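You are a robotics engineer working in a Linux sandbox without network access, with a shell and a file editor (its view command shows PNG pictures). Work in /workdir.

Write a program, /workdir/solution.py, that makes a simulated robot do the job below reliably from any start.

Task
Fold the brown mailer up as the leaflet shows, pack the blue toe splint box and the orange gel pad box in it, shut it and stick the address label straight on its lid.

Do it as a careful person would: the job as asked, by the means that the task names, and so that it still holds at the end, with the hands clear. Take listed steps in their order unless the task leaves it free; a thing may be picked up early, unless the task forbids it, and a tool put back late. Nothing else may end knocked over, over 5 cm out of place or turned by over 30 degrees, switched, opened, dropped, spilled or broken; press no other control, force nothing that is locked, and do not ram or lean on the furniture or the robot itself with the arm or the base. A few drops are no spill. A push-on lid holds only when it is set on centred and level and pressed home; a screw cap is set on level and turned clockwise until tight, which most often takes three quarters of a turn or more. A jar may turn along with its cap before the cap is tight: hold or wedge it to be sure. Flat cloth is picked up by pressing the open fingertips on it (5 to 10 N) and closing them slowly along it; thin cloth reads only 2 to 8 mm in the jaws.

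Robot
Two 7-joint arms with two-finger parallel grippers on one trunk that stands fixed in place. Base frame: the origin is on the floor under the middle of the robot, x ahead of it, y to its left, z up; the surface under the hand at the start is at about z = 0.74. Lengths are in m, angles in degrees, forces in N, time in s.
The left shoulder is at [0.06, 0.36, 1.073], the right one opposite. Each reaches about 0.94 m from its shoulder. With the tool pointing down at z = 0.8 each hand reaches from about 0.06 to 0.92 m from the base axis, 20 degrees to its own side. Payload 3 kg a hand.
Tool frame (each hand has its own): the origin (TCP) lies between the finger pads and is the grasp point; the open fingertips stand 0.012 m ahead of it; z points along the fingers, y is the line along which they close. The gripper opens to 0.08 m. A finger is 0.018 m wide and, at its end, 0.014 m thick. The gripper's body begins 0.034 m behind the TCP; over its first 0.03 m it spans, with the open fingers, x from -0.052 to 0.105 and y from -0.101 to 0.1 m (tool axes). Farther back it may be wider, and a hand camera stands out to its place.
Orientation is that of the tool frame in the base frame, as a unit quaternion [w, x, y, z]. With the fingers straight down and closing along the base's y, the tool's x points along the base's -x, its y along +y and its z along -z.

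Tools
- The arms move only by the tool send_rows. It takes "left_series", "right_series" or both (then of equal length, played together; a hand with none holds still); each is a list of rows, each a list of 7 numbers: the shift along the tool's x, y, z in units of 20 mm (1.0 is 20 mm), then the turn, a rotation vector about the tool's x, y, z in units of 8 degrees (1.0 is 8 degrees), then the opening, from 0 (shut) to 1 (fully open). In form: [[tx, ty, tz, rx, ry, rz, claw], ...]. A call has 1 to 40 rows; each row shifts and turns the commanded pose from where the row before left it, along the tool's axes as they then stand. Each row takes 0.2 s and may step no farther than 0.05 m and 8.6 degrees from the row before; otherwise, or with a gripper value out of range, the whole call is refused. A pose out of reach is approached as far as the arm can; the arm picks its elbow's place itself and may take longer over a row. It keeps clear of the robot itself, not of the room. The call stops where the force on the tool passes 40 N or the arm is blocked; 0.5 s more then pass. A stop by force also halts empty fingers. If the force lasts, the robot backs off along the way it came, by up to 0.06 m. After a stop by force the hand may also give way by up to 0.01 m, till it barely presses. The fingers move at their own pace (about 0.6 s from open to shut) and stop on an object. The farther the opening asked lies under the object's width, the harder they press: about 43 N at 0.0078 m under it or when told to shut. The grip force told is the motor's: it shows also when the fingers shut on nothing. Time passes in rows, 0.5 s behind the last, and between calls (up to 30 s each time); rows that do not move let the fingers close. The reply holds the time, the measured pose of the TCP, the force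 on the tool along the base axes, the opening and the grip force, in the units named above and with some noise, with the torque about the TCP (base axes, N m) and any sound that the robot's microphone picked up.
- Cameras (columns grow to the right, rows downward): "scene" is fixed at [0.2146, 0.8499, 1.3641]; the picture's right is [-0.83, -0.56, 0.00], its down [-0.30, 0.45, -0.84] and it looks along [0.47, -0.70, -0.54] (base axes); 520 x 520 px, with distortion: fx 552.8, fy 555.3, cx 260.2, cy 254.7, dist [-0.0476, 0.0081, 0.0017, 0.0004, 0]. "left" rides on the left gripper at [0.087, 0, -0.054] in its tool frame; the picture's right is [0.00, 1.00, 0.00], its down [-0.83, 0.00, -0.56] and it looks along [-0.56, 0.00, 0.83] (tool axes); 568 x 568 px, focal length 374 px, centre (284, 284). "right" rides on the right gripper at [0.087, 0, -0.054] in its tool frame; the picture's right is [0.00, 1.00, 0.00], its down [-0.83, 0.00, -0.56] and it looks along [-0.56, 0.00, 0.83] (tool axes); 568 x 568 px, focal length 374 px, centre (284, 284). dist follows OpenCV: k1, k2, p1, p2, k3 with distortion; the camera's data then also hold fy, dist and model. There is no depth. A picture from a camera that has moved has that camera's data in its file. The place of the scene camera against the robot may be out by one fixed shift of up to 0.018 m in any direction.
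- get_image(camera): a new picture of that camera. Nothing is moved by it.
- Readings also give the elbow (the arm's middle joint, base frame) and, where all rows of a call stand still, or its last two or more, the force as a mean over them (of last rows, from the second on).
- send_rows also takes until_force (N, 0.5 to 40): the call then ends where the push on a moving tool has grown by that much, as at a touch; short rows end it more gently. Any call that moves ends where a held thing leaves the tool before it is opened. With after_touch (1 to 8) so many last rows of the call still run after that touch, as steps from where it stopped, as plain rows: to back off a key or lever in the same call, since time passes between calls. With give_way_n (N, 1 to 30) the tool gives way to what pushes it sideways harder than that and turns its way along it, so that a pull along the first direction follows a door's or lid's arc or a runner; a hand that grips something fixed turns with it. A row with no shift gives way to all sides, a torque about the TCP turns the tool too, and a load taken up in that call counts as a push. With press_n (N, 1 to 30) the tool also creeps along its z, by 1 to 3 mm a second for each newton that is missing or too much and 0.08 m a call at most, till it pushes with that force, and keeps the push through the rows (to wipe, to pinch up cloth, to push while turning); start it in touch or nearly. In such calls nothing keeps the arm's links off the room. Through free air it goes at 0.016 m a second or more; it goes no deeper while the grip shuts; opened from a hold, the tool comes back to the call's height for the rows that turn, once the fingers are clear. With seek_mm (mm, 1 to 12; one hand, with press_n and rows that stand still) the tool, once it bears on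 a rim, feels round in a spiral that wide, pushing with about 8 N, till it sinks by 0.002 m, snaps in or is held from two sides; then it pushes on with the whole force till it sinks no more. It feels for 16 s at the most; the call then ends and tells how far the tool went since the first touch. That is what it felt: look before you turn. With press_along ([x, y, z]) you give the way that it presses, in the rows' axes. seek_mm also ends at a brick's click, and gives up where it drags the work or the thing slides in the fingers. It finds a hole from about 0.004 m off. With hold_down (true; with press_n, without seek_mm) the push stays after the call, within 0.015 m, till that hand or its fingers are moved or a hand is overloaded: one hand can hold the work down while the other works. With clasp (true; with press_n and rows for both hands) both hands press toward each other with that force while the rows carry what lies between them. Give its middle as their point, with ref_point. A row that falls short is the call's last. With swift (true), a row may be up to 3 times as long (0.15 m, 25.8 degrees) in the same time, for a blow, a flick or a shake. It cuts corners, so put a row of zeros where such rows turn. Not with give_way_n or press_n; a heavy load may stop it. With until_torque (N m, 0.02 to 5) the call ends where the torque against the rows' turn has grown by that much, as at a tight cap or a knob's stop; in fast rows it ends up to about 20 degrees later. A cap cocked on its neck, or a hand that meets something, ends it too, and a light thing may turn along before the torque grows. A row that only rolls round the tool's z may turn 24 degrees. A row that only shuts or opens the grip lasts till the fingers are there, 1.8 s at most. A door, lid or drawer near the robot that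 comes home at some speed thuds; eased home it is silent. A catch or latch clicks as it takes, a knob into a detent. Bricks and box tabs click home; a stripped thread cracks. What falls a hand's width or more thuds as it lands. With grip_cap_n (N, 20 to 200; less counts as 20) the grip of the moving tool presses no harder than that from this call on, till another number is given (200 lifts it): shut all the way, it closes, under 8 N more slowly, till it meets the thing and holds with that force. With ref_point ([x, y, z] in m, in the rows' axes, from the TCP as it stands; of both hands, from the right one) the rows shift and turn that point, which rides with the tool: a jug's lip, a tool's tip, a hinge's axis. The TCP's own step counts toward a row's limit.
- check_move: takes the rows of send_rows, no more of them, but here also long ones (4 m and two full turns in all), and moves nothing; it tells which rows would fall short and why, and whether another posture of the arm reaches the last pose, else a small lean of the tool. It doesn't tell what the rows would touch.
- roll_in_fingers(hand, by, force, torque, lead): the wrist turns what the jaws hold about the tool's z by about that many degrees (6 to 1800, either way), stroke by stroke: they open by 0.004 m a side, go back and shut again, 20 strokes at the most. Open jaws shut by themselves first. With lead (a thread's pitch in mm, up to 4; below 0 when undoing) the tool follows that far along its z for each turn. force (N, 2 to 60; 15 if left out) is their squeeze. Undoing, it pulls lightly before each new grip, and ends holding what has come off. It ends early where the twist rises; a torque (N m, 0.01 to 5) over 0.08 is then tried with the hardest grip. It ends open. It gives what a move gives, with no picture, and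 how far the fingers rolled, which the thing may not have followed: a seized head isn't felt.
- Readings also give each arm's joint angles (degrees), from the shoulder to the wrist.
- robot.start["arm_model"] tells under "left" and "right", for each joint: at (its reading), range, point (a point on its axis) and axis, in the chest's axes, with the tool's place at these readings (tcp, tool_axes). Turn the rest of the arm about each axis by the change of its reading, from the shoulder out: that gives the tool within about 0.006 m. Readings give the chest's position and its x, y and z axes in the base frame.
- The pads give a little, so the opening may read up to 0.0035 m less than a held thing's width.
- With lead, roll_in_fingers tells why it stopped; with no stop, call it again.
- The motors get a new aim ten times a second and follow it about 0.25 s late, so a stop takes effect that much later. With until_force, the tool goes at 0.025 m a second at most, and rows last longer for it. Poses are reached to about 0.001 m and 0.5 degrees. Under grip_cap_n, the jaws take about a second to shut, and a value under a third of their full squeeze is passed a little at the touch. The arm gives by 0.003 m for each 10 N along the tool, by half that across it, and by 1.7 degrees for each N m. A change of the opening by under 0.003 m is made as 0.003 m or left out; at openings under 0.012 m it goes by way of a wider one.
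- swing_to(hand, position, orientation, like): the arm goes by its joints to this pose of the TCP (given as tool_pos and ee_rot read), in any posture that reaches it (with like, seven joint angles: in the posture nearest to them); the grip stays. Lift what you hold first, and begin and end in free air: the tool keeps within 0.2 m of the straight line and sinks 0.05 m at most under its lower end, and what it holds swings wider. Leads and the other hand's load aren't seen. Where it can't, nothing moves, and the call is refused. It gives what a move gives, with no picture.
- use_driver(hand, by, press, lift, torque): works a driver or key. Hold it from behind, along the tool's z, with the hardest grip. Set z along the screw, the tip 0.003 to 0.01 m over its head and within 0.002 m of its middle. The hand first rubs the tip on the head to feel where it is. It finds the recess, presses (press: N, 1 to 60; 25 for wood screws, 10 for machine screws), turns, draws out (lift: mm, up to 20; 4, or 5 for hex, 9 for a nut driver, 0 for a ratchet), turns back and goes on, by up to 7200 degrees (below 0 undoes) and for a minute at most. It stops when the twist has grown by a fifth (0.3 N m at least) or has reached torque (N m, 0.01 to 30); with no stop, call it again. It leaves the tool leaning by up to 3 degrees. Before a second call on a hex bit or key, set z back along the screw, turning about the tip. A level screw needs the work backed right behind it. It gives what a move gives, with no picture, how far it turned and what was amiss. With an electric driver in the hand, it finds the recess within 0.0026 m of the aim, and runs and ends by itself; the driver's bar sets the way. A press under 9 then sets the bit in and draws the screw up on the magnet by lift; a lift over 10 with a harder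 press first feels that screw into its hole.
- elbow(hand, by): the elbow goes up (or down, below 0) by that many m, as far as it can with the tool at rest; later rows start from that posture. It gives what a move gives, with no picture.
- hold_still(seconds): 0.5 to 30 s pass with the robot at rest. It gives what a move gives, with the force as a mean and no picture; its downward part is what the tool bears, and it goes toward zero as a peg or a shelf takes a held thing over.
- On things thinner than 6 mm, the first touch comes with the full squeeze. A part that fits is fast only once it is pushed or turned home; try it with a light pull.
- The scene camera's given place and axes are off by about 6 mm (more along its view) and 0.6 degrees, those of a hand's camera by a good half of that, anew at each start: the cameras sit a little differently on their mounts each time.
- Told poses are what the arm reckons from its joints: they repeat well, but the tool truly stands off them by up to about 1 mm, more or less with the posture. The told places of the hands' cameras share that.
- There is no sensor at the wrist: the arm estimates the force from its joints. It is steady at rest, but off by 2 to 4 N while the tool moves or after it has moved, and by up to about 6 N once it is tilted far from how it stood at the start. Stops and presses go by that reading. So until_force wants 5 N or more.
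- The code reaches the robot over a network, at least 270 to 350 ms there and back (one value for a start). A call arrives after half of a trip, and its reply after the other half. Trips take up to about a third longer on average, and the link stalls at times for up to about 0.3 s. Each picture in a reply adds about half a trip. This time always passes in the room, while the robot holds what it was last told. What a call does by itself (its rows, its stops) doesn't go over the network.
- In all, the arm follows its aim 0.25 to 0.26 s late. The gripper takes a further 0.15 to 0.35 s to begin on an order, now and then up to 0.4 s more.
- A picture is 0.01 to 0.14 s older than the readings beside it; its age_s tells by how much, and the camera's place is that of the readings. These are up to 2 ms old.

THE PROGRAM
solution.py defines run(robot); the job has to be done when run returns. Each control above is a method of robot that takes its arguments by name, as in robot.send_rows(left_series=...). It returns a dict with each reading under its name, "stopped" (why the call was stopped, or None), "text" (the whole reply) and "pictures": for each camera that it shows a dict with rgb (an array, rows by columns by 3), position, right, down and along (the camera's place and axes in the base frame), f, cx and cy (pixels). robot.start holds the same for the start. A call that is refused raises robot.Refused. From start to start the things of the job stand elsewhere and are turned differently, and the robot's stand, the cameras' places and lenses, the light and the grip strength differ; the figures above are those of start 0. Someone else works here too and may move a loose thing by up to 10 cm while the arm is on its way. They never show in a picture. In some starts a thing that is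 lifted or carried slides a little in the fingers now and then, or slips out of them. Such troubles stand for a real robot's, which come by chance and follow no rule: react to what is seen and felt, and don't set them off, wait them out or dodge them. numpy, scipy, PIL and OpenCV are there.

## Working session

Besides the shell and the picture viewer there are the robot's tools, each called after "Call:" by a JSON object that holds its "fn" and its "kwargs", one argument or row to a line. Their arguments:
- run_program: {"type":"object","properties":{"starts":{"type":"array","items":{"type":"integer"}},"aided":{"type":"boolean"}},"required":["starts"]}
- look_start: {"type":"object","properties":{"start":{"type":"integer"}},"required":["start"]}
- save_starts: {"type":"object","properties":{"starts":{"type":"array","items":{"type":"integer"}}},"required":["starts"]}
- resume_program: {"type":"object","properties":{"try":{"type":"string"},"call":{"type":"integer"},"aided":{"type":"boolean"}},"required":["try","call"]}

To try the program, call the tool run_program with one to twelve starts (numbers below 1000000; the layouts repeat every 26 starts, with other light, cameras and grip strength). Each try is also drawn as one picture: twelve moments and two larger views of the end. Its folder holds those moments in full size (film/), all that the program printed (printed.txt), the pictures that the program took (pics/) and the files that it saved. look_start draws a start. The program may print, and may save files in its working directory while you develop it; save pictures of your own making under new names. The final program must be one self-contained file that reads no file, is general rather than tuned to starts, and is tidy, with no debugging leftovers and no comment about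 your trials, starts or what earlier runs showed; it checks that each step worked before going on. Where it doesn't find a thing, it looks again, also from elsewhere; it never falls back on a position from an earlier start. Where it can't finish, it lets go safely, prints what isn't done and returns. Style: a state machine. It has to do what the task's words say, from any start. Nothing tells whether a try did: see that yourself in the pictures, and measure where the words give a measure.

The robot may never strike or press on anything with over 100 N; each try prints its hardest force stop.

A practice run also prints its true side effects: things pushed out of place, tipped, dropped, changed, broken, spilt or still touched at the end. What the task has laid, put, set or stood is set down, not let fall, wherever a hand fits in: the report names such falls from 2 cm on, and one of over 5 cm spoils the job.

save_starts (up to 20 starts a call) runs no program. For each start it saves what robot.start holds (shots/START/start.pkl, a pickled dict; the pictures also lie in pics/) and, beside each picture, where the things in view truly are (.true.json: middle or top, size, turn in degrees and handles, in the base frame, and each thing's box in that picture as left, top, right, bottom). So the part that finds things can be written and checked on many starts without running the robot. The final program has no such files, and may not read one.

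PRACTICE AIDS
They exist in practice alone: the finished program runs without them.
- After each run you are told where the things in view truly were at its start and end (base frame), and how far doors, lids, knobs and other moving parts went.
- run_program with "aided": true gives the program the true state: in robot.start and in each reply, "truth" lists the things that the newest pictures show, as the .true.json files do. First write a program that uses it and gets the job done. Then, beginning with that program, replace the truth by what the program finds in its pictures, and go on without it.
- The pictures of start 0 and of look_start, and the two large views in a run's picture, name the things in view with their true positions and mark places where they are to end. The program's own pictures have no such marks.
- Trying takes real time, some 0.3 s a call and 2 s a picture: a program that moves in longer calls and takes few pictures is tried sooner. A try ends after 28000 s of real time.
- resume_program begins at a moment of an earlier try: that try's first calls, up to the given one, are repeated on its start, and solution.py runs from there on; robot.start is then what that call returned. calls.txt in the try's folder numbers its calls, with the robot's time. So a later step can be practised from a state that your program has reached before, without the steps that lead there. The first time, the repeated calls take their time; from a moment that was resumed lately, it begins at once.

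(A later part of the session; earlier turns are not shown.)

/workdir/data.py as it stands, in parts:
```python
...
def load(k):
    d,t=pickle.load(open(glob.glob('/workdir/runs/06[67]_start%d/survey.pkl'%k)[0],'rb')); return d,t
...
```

```bash
cd /workdir; awk '/dropped/{f=1} f' runs/085_start35/trace.txt | sed 's/J[-0-9,]* //g' | cut -c1-170 | grep -E "##" | head -50
```

```text
## dropped {'name': 'blue toe splint box', 'centre': [0.497, 0.212, 0.793], 'size': [0.105, 0.048, 0.018], 'yaw': 73.0, 'tilt': 79, 'foot_top_z': [0.74, 0.847]}
## 868 PRINT Could not pack the toe splint box: made-up slip.
## == PACK_BLUE1 t873.0 real 2361 
##   878 track l57,r58 q0.93 0.3s (494 100 -90.1) e(1.6 1.1 -0.1) Lbear 80/90 Rtop 100/80 Rinner 87/99 Ltop 103/88 Linner 83/92
##   882 good l59 q0.32 0.0s blue e(-25.2 -34.5 -17.3)
##   886 good l60 q0.37 0.1s blue e(-28.7 -20.4 90.0)
##   891 track l61 q0.86 0.2s (494 101 -90.2) e(1.6 1.7 -0.2) Lbear 80/90 Rtop 100/80 Rinner 87/99 Ltop 103/88 Linner 83/92
##   907 track l62,r63 q0.99 0.4s (493 0 -90.1) e(1.5 1.2 -0.1) lid -68/-67 Rtop 100/80 Rinner 87/99 Ltop 104/88 Linner 83/92
##   921 good l64 q 0.0s blue NONE
##   925 good l65 q0.38 0.1s blue e(66.2 -2.0 89.3)
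##   928 good l66 q0.34 0.1s blue e(25.6 -9.0 89.8)
##   930 good l67 q0.36 0.1s blue e(26.4 1.9 -89.9)
##   933 TEXT stopped in row 4 (left hand): the force on the tool passed its limit at 101 N (the readings are from after the stop); the commanded pose is now the measured
## 933 PRINT Could not pack the toe splint box: a hand was stopped: stopped in row 4 (left hand): the force on the tool passed its limit at 101 N (t.
## == PACK_BLUE2 t938.7 real 2465 
##   943 track l68,r69 q0.99 0.3s (494 -0 -90.1) e(1.5 0.5 -0.1) Rtop 101/80 Rinner 86/99 Ltop 104/88 Linner 82/92
##   948 good l70 q0.39 0.0s blue e(18.7 -21.9 76.8)
##   950 good l71 q0.41 0.0s blue e(25.6 10.7 78.4)
##   952 good l72 q0.51 0.0s blue e(58.7 -32.0 77.6)
##   955 good l73 q0.50 0.0s blue e(-3.2 -1.7 78.3)
##   970 good l74 q 0.0s blue NONE
##   975 good l75 q0.46 0.0s blue e(70.8 -26.4 77.9)
##   977 good l76 q0.52 0.0s blue e(-4.5 14.7 77.6)
##   980 good l77 q0.47 0.0s blue e(91.9 -38.0 77.8)
##   982 good l78 q 0.0s blue NONE
##   990 good l79,r80,l81,r82 q0.30 0.1s blue e(38.5 -13.0 77.7)
## 990 PRINT Could not pack the toe splint box: the blue box is not in sight.
## 990 PRINT Not done: pack the toe splint box; pack the gel pad box; shut the lid; lay the label on the lid; press the label down.
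## END t989.7 real 2537 front=90 back=89 lid=-67 tuck=49 Rfear=90 Rbear=90 Rwing=87 Router=90 Rtop=80 Rinner=99 Lfear=90 Lbear=90 Lwing=87 Louter=90 Ltop=88 Linner=92
```

```bash
cd /workdir; python3 -c "
import cv2,numpy as np,pickle
ims=[]
for run,ids in (('085_start27',(59,60,63)),('085_start35',(66,67,77))):
  row=[]
  for i in ids:
    h,p,s,m,w,t,a=pickle.load(open('runs/%s/views/%03d.pkl'%(run,i),'rb'))
    print(run,i,t['blue toe splint box'])
    row.append(cv2.resize(cv2.imdecode(p['rgb'],1)[...,::-1],(400,400)))
  ims.append(np.hstack(row))
cv2.imwrite('tmp/a.png',np.vstack(ims))"
```

```text
085_start27 59 {'name': 'blue toe splint box', 'centre': [0.493, 0.225, 0.783], 'size': [0.105, 0.048, 0.018], 'yaw': -90.0, 'tilt': 45, 'foot_top_z': [0.74, 0.827]}
085_start27 60 {'name': 'blue toe splint box', 'centre': [0.493, 0.225, 0.783], 'size': [0.105, 0.048, 0.018], 'yaw': -90.0, 'tilt': 45, 'foot_top_z': [0.74, 0.827]}
085_start27 63 {'name': 'blue toe splint box', 'centre': [0.493, 0.225, 0.783], 'size': [0.105, 0.048, 0.018], 'yaw': -90.0, 'tilt': 45, 'foot_top_z': [0.74, 0.827]}
085_start35 66 {'name': 'blue toe splint box', 'centre': [0.5, 0.222, 0.792], 'size': [0.105, 0.048, 0.018], 'yaw': 74.0, 'tilt': 90, 'foot_top_z': [0.74, 0.845]}
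085_start35 67 {'name': 'blue toe splint box', 'centre': [0.5, 0.222, 0.792], 'size': [0.105, 0.048, 0.018], 'yaw': 74.0, 'tilt': 90, 'foot_top_z': [0.74, 0.845]}
085_start35 77 {'name': 'blue toe splint box', 'centre': [0.498, 0.222, 0.792], 'size': [0.105, 0.048, 0.018], 'yaw': -94.0, 'tilt': 90, 'foot_top_z': [0.74, 0.845]}
```

View /workdir/tmp/a.png

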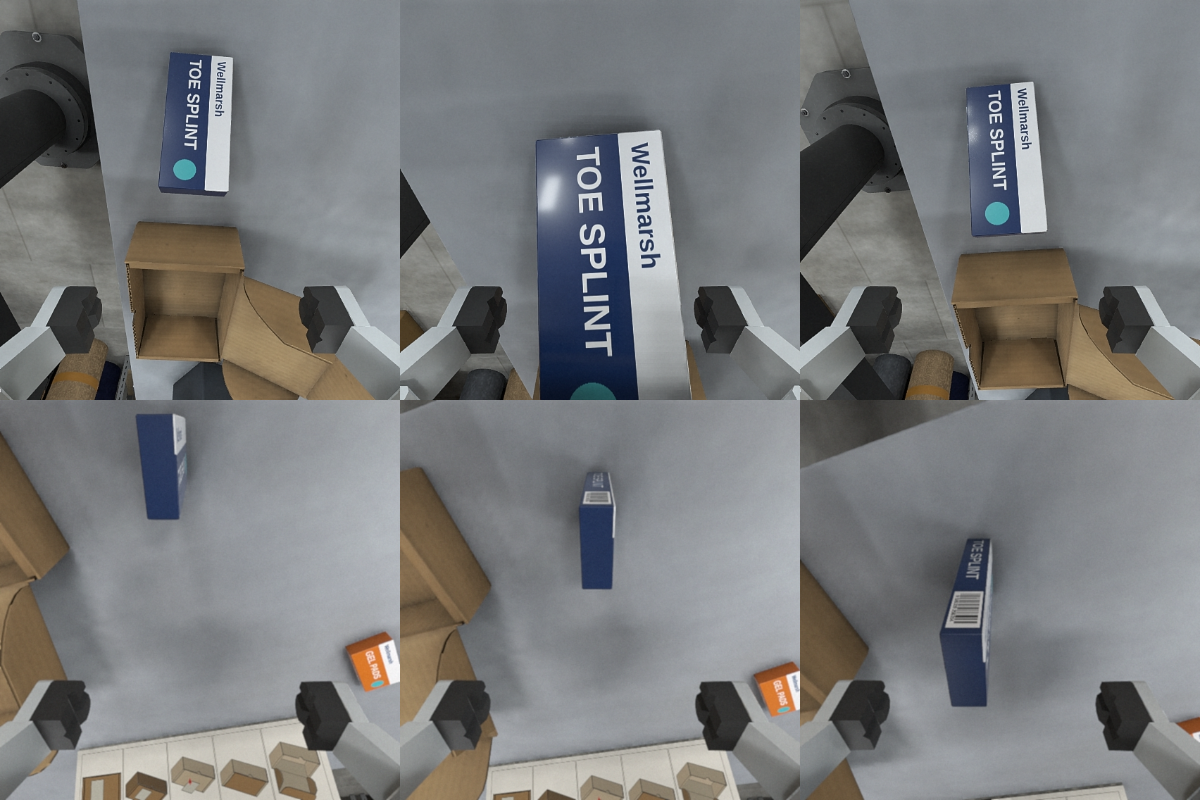

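```bash
cd /workdir; for s in 37 28 31 38; do echo "--- $s"; awk '/== RIGHT_WALL t/{f=1} /== LEFT_WALL/{f=0} f' runs/085_start$s/trace.txt | sed 's/J[-0-9,]* //g; s/ L[0-9]* ([-0-9 ]*) F([-0-9 ]*) g[0-9.]*//' | tail -n +18 | cut -c1-130 | grep -v track | head -34; awk '/== LEFT_WALL t/{f=1} f' runs/085_start$s/trace.txt | grep -o "^ *[0-9.]* \|Rtop=[0-9]*" | grep -B1 Rtop | tr '\n' ' '; echo; done
```

```text
--- 37
 565.2  R1 (88 -4 27) F(-2 -0 0) g9.2 Router=90 Rtop=56 Rinner=122 M(482 101 -105 t0)
 572.1 wait back=81 Rtop=59 Rinner=121
 573.3  R1 (89 -4 27) F(-1 1 -1) g16.3 Rtop=56 Rinner=120
 575.3  R4 (89 -4 27) F(-2 0 -0) g9.7 Rtop=58 M(482 100 -105 t0)
 576.5  R2 (89 -3 23) F(-3 1 2) g9.4 Rtop=59 M(482 101 -105 t0)
 577.9  R1 (88 -3 21) F(-2 1 1) g9.4 M(481 101 -105 t0)
##   578 TEXT stopped in row 1 (right hand): the held thing left the tool; the commanded pose is now the measured one
 578.9  R1 (88 -3 21) F(-2 -2 7) g9.7 M(482 101 -105 t0)
 579.9  R1 (88 -2 21) F(-1 -3 14) g9.7 Rinner=119
 580.9  R1 (88 -2 20) F(1 -4 21) g9.9 Rtop=64 Rinner=115
 582.0  R1 (88 -2 20) F(3 -6 26) g10.3 Rtop=67 Rinner=112
 583.0  R1 (88 -2 20) F(4 -6 29) g10.6 back=82 Rtop=69 Rinner=109
 584.0  R1 (88 -2 20) F(5 -7 32) g10.6
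 586.9 wait R0 (88 -2 20) F(5 -7 32) g10.6
 589.7 wait R0 (88 -2 20) F(5 -6 32) g10.6
 592.6 wait R0 (88 -2 20) F(5 -6 32) g10.6
 595.5 wait R0 (87 -2 20) F(4 -6 31) g10.6
 598.3 wait R0 (87 -2 20) F(4 -6 31) g10.6
 599.9  R4 (89 -3 21) F(-2 1 -0) g9.4 Rinner=111 M(481 100 -105 t0)
 601.4  R1 (90 -2 21) F(0 2 0) g34.5 Router=89 Rtop=61 Rinner=104 M(482 101 -105 t0)
 602.4  R1 (90 -2 26) F(-1 1 -0) g34.5 Rtop=58 M(481 101 -105 t0)
 603.8  R1 (89 -2 26) F(-3 1 -0) g9.0 Router=90 Rtop=60 Rinner=120 M(481 100 -105 t0)
 610.6 wait
 612.1  R1 (90 -3 26) F(-2 1 -1) g16.3 Rinner=116
 614.1  R4 (89 -3 26) F(-3 2 -0) g9.2 Rinner=119
 615.4  R2 (89 -2 22) F(-2 1 2) g9.2 Rtop=62
 616.5  R1 (89 -2 21) F(-2 1 6) g9.2 Rtop=64 Rinner=116
 617.5  R1 (89 -2 20) F(0 -0 13) g9.7 Rtop=70 Rinner=109
 618.5  R1 (89 -2 20) F(2 -1 18) g10.1 Rtop=72 Rinner=107
 620.0  R1 (89 -2 19) F(3 -3 23) g9.4 Rtop=78 Rinner=102
 621.0  R1 (89 -2 19) F(6 -5 28) g9.4 Rtop=80 Rinner=100
##   621 TEXT heard: click, click
 622.6  R4 (90 -2 20) F(-3 1 -3) g9.4 back=88
 624.2  R1 (90 -2 21) F(0 1 -2) g34.5 M(481 101 -105 t0)
 966.2  Rtop=76 -- 1101.8  Rtop=76 
--- 28
 631.7 wait back=81
 633.5  R1 (90 -1 26) F(-1 -2 0) g16.4 Rtop=57 Rinner=118
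 635.6  R4 (90 -1 26) F(-2 -2 0) g9.6 Rtop=59 Rinner=120
 636.8  R2 (90 -2 22) F(-2 0 3) g9.4 M(481 100 -105 t0)
 638.2  R1 (89 -2 21) F(0 -1 3) g9.4 Rtop=61 M(482 100 -105 t0)
##   638 TEXT stopped in row 1 (right hand): the held thing left the tool; the commanded pose is now the measured one
 639.2  R1 (89 -2 21) F(1 -3 8) g9.6 Rinner=118
 640.3  R1 (89 -2 21) F(3 -2 15) g9.9 Rtop=63 Rinner=116
 641.4  R1 (89 -1 20) F(5 -5 23) g10.4 Rtop=66 Rinner=112
 642.5  R1 (89 -1 20) F(6 -6 25) g10.7 Rtop=69 Rinner=109
 643.6  R1 (89 -1 20) F(8 -6 31) g10.7 back=82
 646.5 wait R0 (89 -1 20) F(7 -6 30) g10.7
 649.3 wait R0 (89 -1 20) F(7 -6 30) g10.7 M(482 101 -105 t0)
 652.1 wait R0 (89 -1 20) F(7 -6 30) g10.7
 655.0 wait R0 (88 -1 20) F(7 -5 30) g10.7
 656.0  R1 (88 -1 20) F(7 -5 32) g10.7
 659.0 wait R0 (88 -1 20) F(6 -4 32) g10.7
 660.6  R4 (90 -2 21) F(1 -1 -0) g9.4 Rinner=111 M(481 100 -105 t0)
 662.1  R1 (90 -2 21) F(0 -1 0) g34.6 Router=89 Rtop=59 Rinner=104
 663.1  R1 (90 -2 25) F(-0 -0 -1) g34.6 Rtop=58
 664.6  R1 (90 -2 25) F(0 0 -0) g8.8 Router=90 Rtop=60 Rinner=120
 671.5 wait
 673.0  R1 (90 -2 26) F(-0 -1 0) g16.4 Rinner=114
 675.1  R4 (90 -2 26) F(0 -0 0) g9.4 Rinner=119
 676.4  R2 (90 -2 22) F(2 0 3) g9.4 Rtop=61
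 677.5  R1 (89 -2 21) F(3 -1 8) g9.6 Rtop=64 Rinner=116
 678.6  R1 (89 -1 20) F(4 -1 15) g10.1 Rtop=70 Rinner=109
 679.7  R1 (89 -1 20) F(6 -2 21) g10.4 Rtop=72 Rinner=107
 680.8  R1 (89 -1 19) F(6 -5 26) g10.9 Rtop=76 Rinner=103
 681.9  R1 (89 -1 19) F(7 -5 28) g11.2 Rtop=80 Rinner=99
##   682 TEXT heard: click, click
 683.7  R4 (90 -2 20) F(2 -0 0) g9.6 back=88 Rtop=82 M(481 100 -106 t0)
 685.1  R1 (90 -2 21) F(2 0 0) g33.5 Rtop=80 M(482 100 -105 t0)
 686.8  R4 (89 -2 19) F(4 -3 14) g33.5
 988.3  Rtop=80  989.7  Rtop=79 -- 1124.4  Rtop=79 
--- 31
 613.5  R1 (90 -3 26) F(-2 -0 1) g9.0 Router=90 Rinner=120
 620.4 wait back=81
 621.8  R1 (91 -4 25) F(-1 -0 0) g16.2 Rtop=56 M(481 101 -105 t0)
 623.9  R4 (90 -3 26) F(-3 -2 -0) g9.3 Rtop=59 M(481 100 -105 t0)
 625.2  R2 (90 -3 23) F(-2 -0 2) g9.3 M(481 101 -105 t0)
 626.3  R1 (89 -2 21) F(-1 -2 6) g9.3 Rtop=60
 627.3  R1 (89 -2 21) F(2 -4 14) g9.3 Rtop=62 Rinner=118
 628.4  R1 (89 -2 20) F(4 -4 19) g9.6 Rtop=65 Rinner=114
 629.5  R1 (89 -2 20) F(6 -5 25) g10.1 Rtop=68 Rinner=111
 630.5  R1 (89 -2 20) F(5 -5 27) g10.1 back=82 Rtop=69 Rinner=110
 631.6  R1 (89 -2 20) F(6 -6 30) g10.1
 634.5 wait R0 (89 -2 20) F(6 -6 30) g10.1
 637.3 wait R0 (89 -2 20) F(6 -6 30) g10.1
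 640.1 wait R0 (89 -2 20) F(6 -5 30) g10.1
 641.2  R1 (89 -2 20) F(7 -7 32) g10.1
 644.0 wait R0 (88 -2 20) F(7 -6 33) g10.1
 645.7  R4 (90 -3 21) F(-1 -1 -1) g9.3 M(480 100 -105 t0)
 647.2  R1 (91 -3 21) F(0 -0 -0) g34.5 Router=89 Rtop=61 Rinner=105 M(480 101 -105 t0)
 648.2  R1 (91 -3 26) F(-1 -1 -2) g34.5 Rtop=58
 649.7  R1 (90 -3 26) F(-2 -1 -2) g9.0 Router=90 Rtop=60 Rinner=120 M(480 100 -105 t0)
 656.5 wait
 658.3  R1 (90 -3 26) F(-1 -1 -2) g16.2 Rinner=116 M(480 101 -105 t0)
 660.4  R4 (90 -4 26) F(-2 -0 -2) g9.3 Rinner=119 M(480 100 -105 t0)
 661.6  R2 (90 -3 23) F(-2 0 2) g9.3 Rtop=61
 662.7  R1 (90 -3 21) F(-2 0 4) g9.3 Rtop=63 Rinner=117
 663.8  R1 (90 -3 20) F(0 -1 10) g9.6 Rtop=67 Rinner=113
 664.9  R1 (90 -3 20) F(2 -3 18) g9.9 Rtop=71 Rinner=108 M(480 101 -105 t0)
 665.9  R1 (89 -3 19) F(4 -4 22) g10.4 Rtop=74 Rinner=105
 667.0  R1 (89 -3 19) F(3 -4 27) g10.7 Rtop=79 Rinner=100
 668.0  R1 (89 -3 18) F(5 -5 31) g11.0 back=88 Rtop=90 Rinner=90
##   668 TEXT heard: click, click
 669.9  R5 (91 -3 20) F(-3 2 -3) g9.6 M(480 100 -105 t1)
 671.4  R1 (91 -3 21) F(-1 2 -1) g33.6 M(481 101 -105 t0)
 673.0  R4 (89 -2 18) F(1 -2 10) g33.6
 978.3  Rtop=89 -- 1021.3  Rtop=87 -- 1153.2  Rtop=87 
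--- 38
 625.7  R1 (91 -1 26) F(-0 0 -2) g16.4 Rtop=63 M(480 101 -105 t0)
 627.8  R4 (90 -2 26) F(-2 -1 -1) g9.1 Rinner=117 M(480 100 -105 t0)
 629.1  R2 (90 -2 23) F(-1 -2 2) g9.5 M(480 101 -105 t0)
 630.2  R1 (89 -1 21) F(-0 -1 4) g9.5
 631.2  R1 (89 -2 20) F(3 -0 10) g9.5 Rtop=65 Rinner=115
 632.4  R1 (89 -1 20) F(5 -2 17) g9.5 Rtop=67 Rinner=112
 633.4  R1 (89 -1 19) F(7 -3 22) g9.8 Rtop=69 Rinner=110
 634.5  R1 (89 -1 19) F(8 -4 27) g10.1 Rtop=72 Rinner=107
 635.6  R1 (88 -1 19) F(9 -5 30) g10.5 Rtop=77 Rinner=102
 638.4 wait R0 (88 -1 18) F(8 -4 28) g10.5 back=88 Rtop=81 Rinner=100
##   638 TEXT heard: click, click
 640.1  R4 (90 -2 21) F(-2 1 -3) g9.5 Rtop=82 Rinner=98 M(479 100 -105 t1)
 641.4  R1 (90 -2 22) F(-1 0 -0) g33.6 Rtop=81 M(480 101 -105 t0)
 643.0  R4 (89 -1 18) F(3 -3 11) g33.6
 644.1  R1 (89 -1 18) F(3 -2 15) g33.6 Rtop=82
 645.1  R1 (88 -1 17) F(3 -2 16) g33.6 Rtop=88 Rinner=92
 646.4  R2 (90 -2 21) F(0 0 -0) g33.6
 649.9  R13 (167 -2 121) F(1 -0 0) g33.6 J82,12,-42,141,16,31,42
 652.0  R3 (167 -2 178) F(2 1 -2) g79.8 J84,2,-46,141,2,38,52
 655.8  R0 (212 107 270) F(0 0 0) g79.8 J33,-1,-7,128,-0,54,-64
 657.2 
 659.7  J-12,-6,36,152,7,33,-87
 661.6  R2 (212 107 270) F(0 -0 -0) g79.8
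 663.8  J6,-10,0,137,0,52,-84
 673.9  Rtop=87 --  946.3  Rtop=85 -- 1083.3  Rtop=85 
```

```bash
cd /workdir; for d in runs/083_start* runs/085_start*; do echo -n "$d "; for w in RIGHT LEFT; do awk "/== ${w}_WALL t/{f=1;next} /== /{f=0} f" $d/trace.txt | awk '/g16\.|g15\./{n++} END{printf "%d ", n}'; done; awk '/== RIGHT_WALL t/{exit} {if(match($0,/ back=[0-9]+/)) b=substr($0,RSTART,RLENGTH)} END{printf "%s ", b}' $d/trace.txt; grep -o "variant.*" $d/log.txt | cut -c1-50 | tr '\n' ' '; grep END $d/log.txt | grep -o "Rtop=[0-9]*"; done
```

```text
runs/083_start0 1 1  back=81 Rtop=77
runs/083_start1 1 2  back=82 Rtop=80
runs/083_start10 1 1  back=78 Rtop=78
runs/083_start11 1 2  back=81 Rtop=79
runs/083_start12 1 1  back=79 Rtop=79
runs/083_start2 1 1  back=82 Rtop=77
runs/083_start4 3 2  back=80 Rtop=80
runs/083_start5 1 1  back=79 Rtop=81
runs/083_start6 1 1  back=78 Rtop=78
runs/083_start7 1 2  back=78 Rtop=86
runs/083_start8 1 1  back=78 Rtop=84
runs/083_start9 1 1  back=80 Rtop=78
runs/085_start26 2 2  back=80 variant 0 (165, [30], (9.2, 8.7, 9, 8.3, 8.5), Non Rtop=82
runs/085_start27 1 1  back=83 variant 1 (170, [8], (9.2, 8.7, 9, 8.3, 8.5), ('bl Rtop=86
runs/085_start28 2 1  back=81 variant 2 (170, [30], (9.2, 8.7, 9, 8.3, 8.5), ('b Rtop=79
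runs/085_start30 2 1  back=81 variant 4 (165, [30, 30], (9.2, 8.7, 9, 8.3, 8.5), Rtop=78
runs/085_start31 2 1  back=82 variant 5 (170, [30], (8.7, 8.3, 9, 8, 8.5), ('ora Rtop=87
runs/085_start32 2 1  back=82 variant 6 (174, [30], (9.2, 8.7, 9, 8.3, 8.5), ('o Rtop=86
runs/085_start33 0 0  back=31 variant 7 (170, [30], (9.2, 8.7, 9, 8.3, 8.5), Non Rtop=0
runs/085_start34 2 1  back=81 variant 8 (165, [30], (8.7, 8.3, 9, 8, 8.5), ('blu Rtop=79
runs/085_start35 1 3  back=84 variant 9 (170, [30, 30], (9.2, 8.7, 9, 8.3, 8.5), Rtop=80
runs/085_start36 1 1  back=82 variant 10 (165, [30], (9.2, 8.7, 9, 8.3, 8.5), (' Rtop=80
runs/085_start37 2 1  back=81 variant 11 (170, [30], (9.2, 8.7, 9, 8.3, 8.5), (' Rtop=76
runs/085_start38 1 1  back=81 variant 12 (170, [30], (9.2, 8.7, 9, 8.3, 8.5), (' Rtop=85
```

```bash
cd /workdir; cat src/*.py > prog.py; diff tmp/prog_083.py prog.py | cut -c1-160 | head -120; awk '/== RIGHT_WALL t/{f=1} /== LEFT_WALL/{f=0} f' runs/083_start7/trace.txt | sed 's/J[-0-9,]* //g; s/ L[0-9]* ([-0-9 ]*) F([-0-9 ]*) g[0-9.]*//' | tail -n +14 | cut -c1-130 | grep -v track | head -22
```

```text
797,799c797,800
< def label_over_lid(views, expected, height, droop):
<     """The label, by its edges against the mailer. It is at height where it is pinched and droops from there."""
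<     shape = Shape({'droop': (None, (0, -LABEL_GRIP), (0, 1), oblong(-30, 30, -40, 40))}, height, height + 0.2, 4)
---
> def label_over_lid(views, expected, height, droop=0, skew=0):
>     """The label, by its edges against the mailer. It is at height where it is pinched and droops from there,
>     in the direction of the fingers, which are askew to it by skew."""
>     shape = Shape({'droop': (None, (0, -LABEL_GRIP), ray(90 + skew), oblong(-30, 30, -40, 40))}, height, height + 0.2, 4)
975,980d975
< def nudge_path(frame):
<     """Poses that reach under the lid from the side, push the back wall upright and come out again."""
<     keys = (185, 95, 150), (150, 95, 75), (110, 92, 42), (79, 90, 38), (79, 70, 38)
<     return [frame.pose(key, 180, (53, 0)) for key in keys + keys[-2::-1]]
< 
< 
1024a1020,1023
> def packing_pose(frame, u, v, w, lean=0):
>     return frame.pose((u, v, w), 180, (0, lean))
> 
> 
1079a1079
> TEST = {'wall': 165, 'hold': [8], 'gaps': (8.7, 8.3, 9, 8, 8.5)}
1222,1223c1222,1223
<     def find(self, name):
<         """Hovers over a box till it is seen right below the left hand."""
---
>     def locate(self, name):
>         """Hovers over a box till it is seen right below the left hand. Returns whether that came about."""
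1226,1227c1226,1227
<             before = things[name]
<             views = self.views_from(self.headroom(), left=grasp_pose(before, 80).raised(111))
---
>             before, hover = things[name], grasp_pose(things[name], 80)
>             views = self.views_from(self.headroom(), left=hover.above(self.headroom(hover)))
1229c1229,1230
<             require(found, 'the %s box is not in sight' % name)
---
>             if not found:
>                 break
1232,1233c1233,1237
<                 return
<         raise Setback('the %s box does not keep its place' % name)
---
>                 return True
>         return False
> 
>     def find(self, name):
>         require(self.locate(name), 'the %s box is not in sight' % name)
1377c1381
<         over = bent((90, 25, 70), (105, 33, 70), (120, 40, 68), (135, 44, 65), (150, 46, 65), (165, 48, 65))
---
>         over = bent((90, 25, 70), (105, 33, 70), (120, 40, 68), (135, 44, 65), (150, 46, 65), (TEST['wall'], TEST['wall'] / 7.5 + 26, 65))
1388c1392
<         arms.wait(8 + 5 * self.tries)
---
>         [arms.wait(s) for s in TEST['hold']]
1469,1474d1472
<         if side > 0:        # a back wall that sags under the lid lifts its ear into the way of the fold
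<             nudge = nudge_path(frame)
<             arms.enter(hand, nudge)
<             arms.move(hand, nudge[1:3])
<             arms.move(hand, nudge[3:6], 8)
<             arms.move(hand, nudge[6:])
1494,1495c1492,1493
<         for gap in (8.7, 8.3, 9, 8, 8.5):
<             arms.move(hand, wall_pose(frame, 28, 34), 6)
---
>         for gap in TEST['gaps']:
>             arms.move(hand, wall_pose(frame, 26, 34), 6)
1499,1500c1497,1498
<             arms.send({hand: [wall_pose(frame, 28, gap)] * 4})
<             arms.move(hand, arms.aim[hand].raised(-6), 3)
---
>             arms.send({hand: [wall_pose(frame, 26, gap)] * 4})
>             arms.move(hand, arms.aim[hand].raised(-5), 3)
1542a1541,1550
>     def make_room(self):
>         """Slides the mailer away from a box that lies or leans beside it, and pushes one that hangs on its rim in."""
>         self.aside = 100
>         frame = self.bring(self.table.station(90, -90, right=self.aside))
>         self.arms.travel(self.headroom(), left=packing_pose(frame, -155, 0, 120, -12))
>         self.arms.feel('left', packing_pose(frame, -155, 0, 68, -12))
>         self.arms.move('left', packing_pose(frame, -62, 0, 68, -12), 5, until_force=12)
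>         self.arms.move('left', self.arms.aim['left'].backed(50))
>         return frame
> 
1546,1551c1554,1557
<         if self.tries and self.packed(name, frame, under):
<             return
<         self.find(name)
<         if apart(self.table.things[name], self.mailer) < 220 and not self.aside:
<             self.aside = 100
<             frame = self.bring(self.table.station(90, -90, right=self.aside))
---
>         if not self.locate(name) or apart(self.table.things[name], self.mailer) < 220:
>             frame = self.make_room()
>             if self.packed(name, frame, under):
>                 return
1554,1557c1560
< 
<         def pose(u, v, w, lean=0):
<             return frame.pose((u, v, w), 180, (0, lean))
<         u, v, _ = frame.of(arms.aim['left'].tip)
---
>         pose, (u, v, _) = partial(packing_pose, frame), frame.of(arms.aim['left'].tip)
1560c1563
<         self.carry(name, [pose(-175, 0, 92, -12), pose(0, 0, 92, -12), pose(0, 2, max(42, under + 27), -8)], 30)
---
>         self.carry(name, [pose(-175, 0, 92, -12), pose(0, 0, 92, -12), pose(0, 2, max(42, under + 27), -8)], 36)
1630c1633
<         return label_over_lid(views, frame_of(self.mailer), LID_HINGE[1], 0)
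---
>         return label_over_lid(views, frame_of(self.mailer), LID_HINGE[1])
1668c1671
<         seen = label_over_lid(views, Frame(held.at(0, LABEL_GRIP), frame.yaw), hover[1].height, -35)
---
>         seen = label_over_lid(views, Frame(held.at(0, LABEL_GRIP), frame.yaw), hover[1].height, -32, skew)
1673,1674c1676,1677
<         arms.move('left', [dab_pose(frame, 90, 150), dab_pose(frame, 60, 90), dab_pose(frame, 30, 70)], 15)
 615.8  R7 (255 -45 -23) F(-0 2 -1) g18.9
 617.0  R2 (234 -45 -23) F(3 2 -0) g18.5 M(481 112 -105 t1)
 621.2  R16 (127 -9 88) F(2 1 -1) g49.3 back=79 Rfear=89 Rbear=88 Router=84 Rtop=7 Rinner=6 M(481 111 -105 t1)
 623.3  R6 (99 -8 79) F(2 1 2) g49.5 Rbear=90 Router=90 Rtop=22 Rinner=13 M(481 112 -105 t0)
 627.1  R15 (88 -7 31) F(-3 -0 4) g34.5 Router=89 Rtop=71 Rinner=86 M(480 111 -105 t0)
 628.3  R1 (89 -3 29) F(-3 -1 2) g34.5 Rtop=69 Rinner=91 M(481 111 -105 t1)
 629.8  R1 (89 -2 29) F(-2 0 2) g9.5 back=81 Rinner=110 M(480 111 -105 t1)
 636.8 wait
 638.2  R1 (89 -3 29) F(-3 -0 2) g16.5 Rtop=64 Rinner=108
 640.5  R4 (89 -2 29) F(-1 0 1) g9.0 Router=90 Rinner=115
 642.0  R3 (89 -2 28) F(3 -3 14) g9.0 M(480 111 -105 t0)
 643.0  R1 (88 -2 28) F(4 -4 21) g9.0
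 644.0  R1 (88 -2 28) F(6 -6 28) g9.0 M(481 112 -105 t0)
 645.1  R1 (88 -2 28) F(5 -5 28) g9.0
 646.2  R1 (88 -1 28) F(5 -4 29) g9.0
 648.0  R1 (89 -2 20) F(4 -2 14) g9.5 Rtop=70 Rinner=109 M(480 111 -105 t0)
 649.0  R1 (88 -2 20) F(6 -3 21) g9.9 back=83 Rtop=73 Rinner=106
 650.1  R1 (88 -2 19) F(5 -3 25) g10.1 Rtop=78 Rinner=101 M(481 112 -105 t0)
 651.2  R1 (88 -2 19) F(6 -3 30) g10.6 Rtop=81 Rinner=99
##   651 TEXT heard: click, click
 652.9  R4 (90 -2 22) F(-0 2 -2) g9.7 back=88 Rtop=88 Rinner=92 M(480 111 -105 t1)
 654.4  R1 (89 -2 23) F(-0 2 1) g33.7
```

```bash
cd /workdir; cat runs/083_start*/log.txt runs/085_start*/log.txt | grep -E " good l[0-9]+ q" | awk '{n=split($4,a,"/"); q=a[n]; sub("q","",q); print q, $6}' | sort | awk '{k=sprintf("%.1f %s",$1-0.0499,$2); c[k]++} END{for(k in c) print k,c[k]}' | sort | tr '\n' ';'; echo; for d in runs/083_start* runs/085_start*; do grep -E " good l[0-9]+ q(0\.[0-6]| )" $d/log.txt | sed "s|^|$d|" ; done | grep -v "start27\|start35" | cut -c6-100
```

```text
-0.0  22;0.1 blue 1;0.2 blue 2;0.3 blue 10;0.3 orange 3;0.4 blue 19;0.4 orange 10;0.5 blue 25;0.5 orange 28;0.6 blue 7;0.6 orange 23;0.7 blue 5;0.7 orange 11;0.8 blue 13;0.8 orange 2;0.9 blue 26;0.9 orange 22;1.0 blue 44;1.0 orange 49;
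083_start0  26 good l10 q0.48 0.0s orange e(-0.4 0.3 -0.1)
083_start0  732 good l50 q0.57 0.0s blue e(-2.1 -0.4 0.6)
083_start0  765 good l54 q0.48 0.0s orange e(-0.2 2.0 -0.2)
083_start1  728 good l52 q0.42 0.0s blue e(0.8 3.9 -0.1)
083_start1  757 good l56 q0.39 0.0s orange e(-1.3 2.3 -1.3)
083_start1  781 good l58 q0.65 0.0s orange e(-1.5 -1.0 -0.2)
083_start10  50 good l13 q0.48 0.1s orange e(1.1 -1.5 -0.5)
083_start10  754 good l53 q0.62 0.1s blue e(1.1 1.1 0.4)
083_start10  785 good l57 q0.50 0.0s orange e(0.7 -0.8 -0.6)
083_start10  807 good l59 q0.67 0.0s orange e(-0.6 -1.0 -0.5)
083_start11  28 good l10 q0.48 0.0s orange e(1.1 0.4 -0.0)
083_start11  710 good l50 q0.49 0.0s blue e(1.3 1.7 -1.1)
083_start11  741 good l54 q0.52 0.1s orange e(1.1 1.3 -0.8)
083_start11  765 good l56 q0.64 0.0s orange e(0.1 -0.9 -0.3)
083_start12  26 good l10 q0.50 0.0s blue e(1.0 -1.6 -0.7)
083_start12  782 good l57 q 0.0s blue NONE
083_start12  790 good l59 q0.54 0.0s blue e(1.1 -0.8 -0.6)
083_start12  840 good l66 q 0.0s orange NONE
083_start12  870 good l70 q0.68 0.0s orange e(1.9 -2.7 -0.7)
083_start2  28 good l10 q0.53 0.0s blue e(0.5 1.6 1.3)
083_start2  784 good l53 q0.49 0.0s blue e(-1.1 -0.1 0.2)
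083_start2  815 good l57 q0.48 0.0s orange e(1.2 -0.4 0.0)
083_start2  841 good l59 q0.65 0.0s orange e(1.1 -0.8 -0.3)
083_start4  27 good l10 q0.50 0.0s orange e(-0.1 -0.0 -0.4)
083_start4  54 good l13 q0.67 0.1s orange e(0.0 -0.6 -0.4)
083_start4  58 good l15 q0.50 0.0s orange e(0.1 -0.1 -0.4)
083_start4  81 good l18 q0.51 0.0s blue e(0.6 -0.6 -0.3)
083_start4  879 good l59 q0.63 0.1s blue e(-1.4 0.5 -0.6)
083_start4  910 good l63 q0.58 0.1s orange e(0.5 1.1 -1.1)
083_start4  936 good l66 q 0.0s orange NONE
083_start4  943 good l68 q0.50 0.0s orange e(0.1 0.6 0.1)
083_start4  968 good l70 q0.62 0.1s orange e(0.4 -0.6 -0.5)
083_start5  45 good l13 q0.68 0.0s orange e(1.2 1.4 -0.4)
083_start5  50 good l15 q0.50 0.0s orange e(1.3 0.2 -0.3)
083_start5  73 good l18 q0.63 0.1s blue e(1.4 -0.5 0.4)
083_start5  791 good l59 q0.53 0.1s blue e(0.6 -0.8 0.1)
083_start5  821 good l63 q0.65 0.0s orange e(0.2 0.6 -0.7)
083_start5  854 good l67 q 0.0s orange NONE
083_start5  858 good l68 q 0.0s orange NONE
083_start5  909 good l78 q0.53 0.0s orange e(-0.8 -0.1 -0.1)
083_start5  929 good l80 q0.64 0.0s orange e(0.1 -0.2 -0.3)
083_start6  24 good l10 q0.50 0.0s orange e(1.0 -1.7 0.1)
083_start6  50 good l13 q0.49 0.0s blue e(0.6 -2.2 0.2)
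083_start6  740 good l52 q0.47 0.1s blue e(-2.2 -0.2 0.1)
083_start6  770 good l56 q0.48 0.0s orange e(-1.5 -1.1 -0.1)
083_start6  795 good l58 q0.65 0.0s orange e(0.1 -1.8 -0.3)
083_start7  29 good l10 q0.55 0.0s blue e(0.3 1.5 0.0)
083_start7  52 good l13 q0.44 0.0s orange e(2.3 0.7 0.1)
083_start7  828 good l55 q0.58 0.1s blue e(0.5 2.4 0.0)
083_start7  860 good l59 q0.57 0.0s orange e(0.0 -1.1 0.6)
083_start7  874 good l62 q 0.0s orange NONE
083_start7  879 good l63 q0.68 0.1s orange e(0.5 2.6 0.1)
083_start7  885 good l65 q0.50 0.1s orange e(0.7 1.7 0.3)
083_start7  908 good l67 q0.65 0.0s orange e(0.4 -1.2 0.2)
083_start8  26 good l10 q0.37 0.1s blue e(0.0 2.5 0.6)
083_start8  50 good l13 q0.50 0.0s orange e(1.1 -0.1 -0.0)
083_start8  747 good l53 q0.49 0.1s blue e(-3.0 0.3 -0.0)
083_start8  778 good l57 q0.52 0.0s orange e(-0.2 0.1 0.2)
083_start8  804 good l60 q 0.0s orange NONE
083_start8  815 good l63 q0.50 0.0s orange e(0.4 0.0 0.3)
083_start9  25 good l10 q0.49 0.0s blue e(2.2 2.9 -0.3)
083_start9  750 good l50 q0.54 0.1s blue e(1.8 0.6 -0.0)
083_start9  809 good l56 q0.68 0.0s orange e(0.2 -1.1 0.3)
085_start26  26 good l10 q0.50 0.0s orange e(0.3 0.3 -0.3)
085_start26  767 good l49 q0.54 0.1s blue e(0.3 1.4 -0.6)
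085_start26  799 good l53 q0.54 0.1s blue e(-0.2 1.3 0.3)
085_start26  827 good l57 q0.49 0.1s blue e(-0.7 0.9 -0.4)
085_start28  26 good l10 q0.49 0.1s blue e(0.9 -0.2 0.5)
085_start28  811 good l53 q0.59 0.1s blue e(1.0 1.0 0.3)
085_start28  844 good l57 q 0.0s blue NONE
085_start28  907 good l67 q0.48 0.0s orange e(0.1 0.2 -0.6)
085_start28  929 good l69 q0.62 0.1s orange e(0.8 -0.6 0.0)
085_start30  29 good l10 q0.59 0.1s orange e(2.2 0.6 -0.8)
085_start30  851 good l55 q0.55 0.1s blue e(1.4 1.6 -0.3)
085_start30  880 good l59 q0.52 0.1s orange e(2.3 0.9 -0.5)
085_start30  903 good l61 q0.62 0.0s orange e(1.2 -2.1 -0.3)
085_start31  28 good l10 q0.50 0.0s orange e(0.3 0.2 0.3)
085_start31  50 good l13 q0.50 0.1s blue e(0.2 -0.2 0.6)
085_start31  798 good l53 q0.54 0.1s blue e(-3.0 -0.2 -0.3)
085_start31  844 good l60 q0.62 0.1s orange e(-0.9 0.5 -0.0)
085_start31  850 good l62 q0.50 0.1s orange e(-0.5 0.2 0.2)
085_start31  883 good l66 q 0.0s orange NONE
085_start31  896 good l71 q0.39 0.0s orange e(-1.5 -14.3 0.1)
085_start31  938 good l75 q 0.0s orange NONE
085_start31  944 good l77 q0.52 0.0s orange e(-1.3 -0.4 0.7)
085_start31  964 good l79 q0.56 0.0s orange e(-1.8 -0.4 0.0)
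085_start32  27 good l10 q 0.0s orange NONE
085_start32  51 good l16 q0.53 0.0s blue e(0.7 0.6 0.3)
085_start32  789 good l55 q0.45 0.1s blue e(0.9 0.4 0.1)
085_start32  819 good l59 q0.65 0.0s orange e(1.3 -1.5 0.0)
085_start32  852 good l63 q 0.0s orange NONE
085_start32  908 good l71 q0.33 0.1s orange e(0.8 -19.1 0.1)
085_start33  28 good l10 q0.50 0.1s blue e(-2.6 -0.4 -0.0)
085_start33  49 good l13 q0.42 0.0s orange e(-1.2 -0.3 -0.4)
085_start34  26 good l10 q0.47 0.0s blue e(1.0 -0.2 0.6)
085_start34  50 good l13 q0.59 0.1s orange e(0.2 -0.4 -0.0)
085_start34  803 good l53 q0.61 0.1s blue e(1.0 0.5 -0.5)
085_start34  837 good l57 q 0.0s blue NONE
085_start34  902 good l67 q0.62 0.0s orange e(0.3 -0.3 0.1)
085_start36  28 good l10 q0.63 0.1s blue e(-1.3 0.8 0.2)
085_start36  51 good l13 q0.50 0.0s orange e(-0.4 0.2 -0.8)
085_start36  774 good l53 q0.57 0.1s blue e(-0.9 1.1 0.9)
085_start36  806 good l57 q 0.0s blue NONE
085_start36  818 good l62 q0.37 0.1s blue e(4.5 21.9 -1.6)
085_start36  822 good l63 q0.36 0.0s blue e(12.4 -17.7 89.3)
085_start36  826 good l64 q0.26 0.1s blue NONE
085_start36  879 good l72 q0.34 0.0s blue e(24.6 -3.1 -20.5)
085_start36  887 good l74 q0.50 0.0s orange e(0.5 -1.0 -0.6)
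085_start36  910 good l76 q0.67 0.1s orange e(0.6 -0.7 -0.6)
085_start37  28 good l10 q0.59 0.1s orange e(0.6 -0.3 -0.2)
085_start37  777 good l53 q0.57 0.1s orange e(-0.3 -1.2 0.4)
085_start37  792 good l56 q0.65 0.0s orange e(0.1 0.1 0.1)
085_start37  798 good l58 q0.61 0.1s orange e(0.3 -0.4 0.4)
085_start37  828 good l62 q 0.0s orange NONE
085_start37  884 good l71 q 0.0s orange NONE
085_start37  909 good l75 q0.58 0.1s orange e(-0.9 -1.4 0.0)
085_start38  26 good l10 q0.49 0.0s blue e(-0.4 -0.5 -0.3)
085_start38  49 good l13 q0.61 0.1s orange e(0.4 -1.2 -0.2)
085_start38  770 good l54 q0.50 0.1s blue e(0.8 -0.4 -0.1)
085_start38  801 good l58 q0.52 0.1s orange e(0.1 -0.7 0.1)
085_start38  833 good l62 q 0.0s orange NONE
085_start38  889 good l70 q0.47 0.0s orange e(2.4 16.6 89.3)
```

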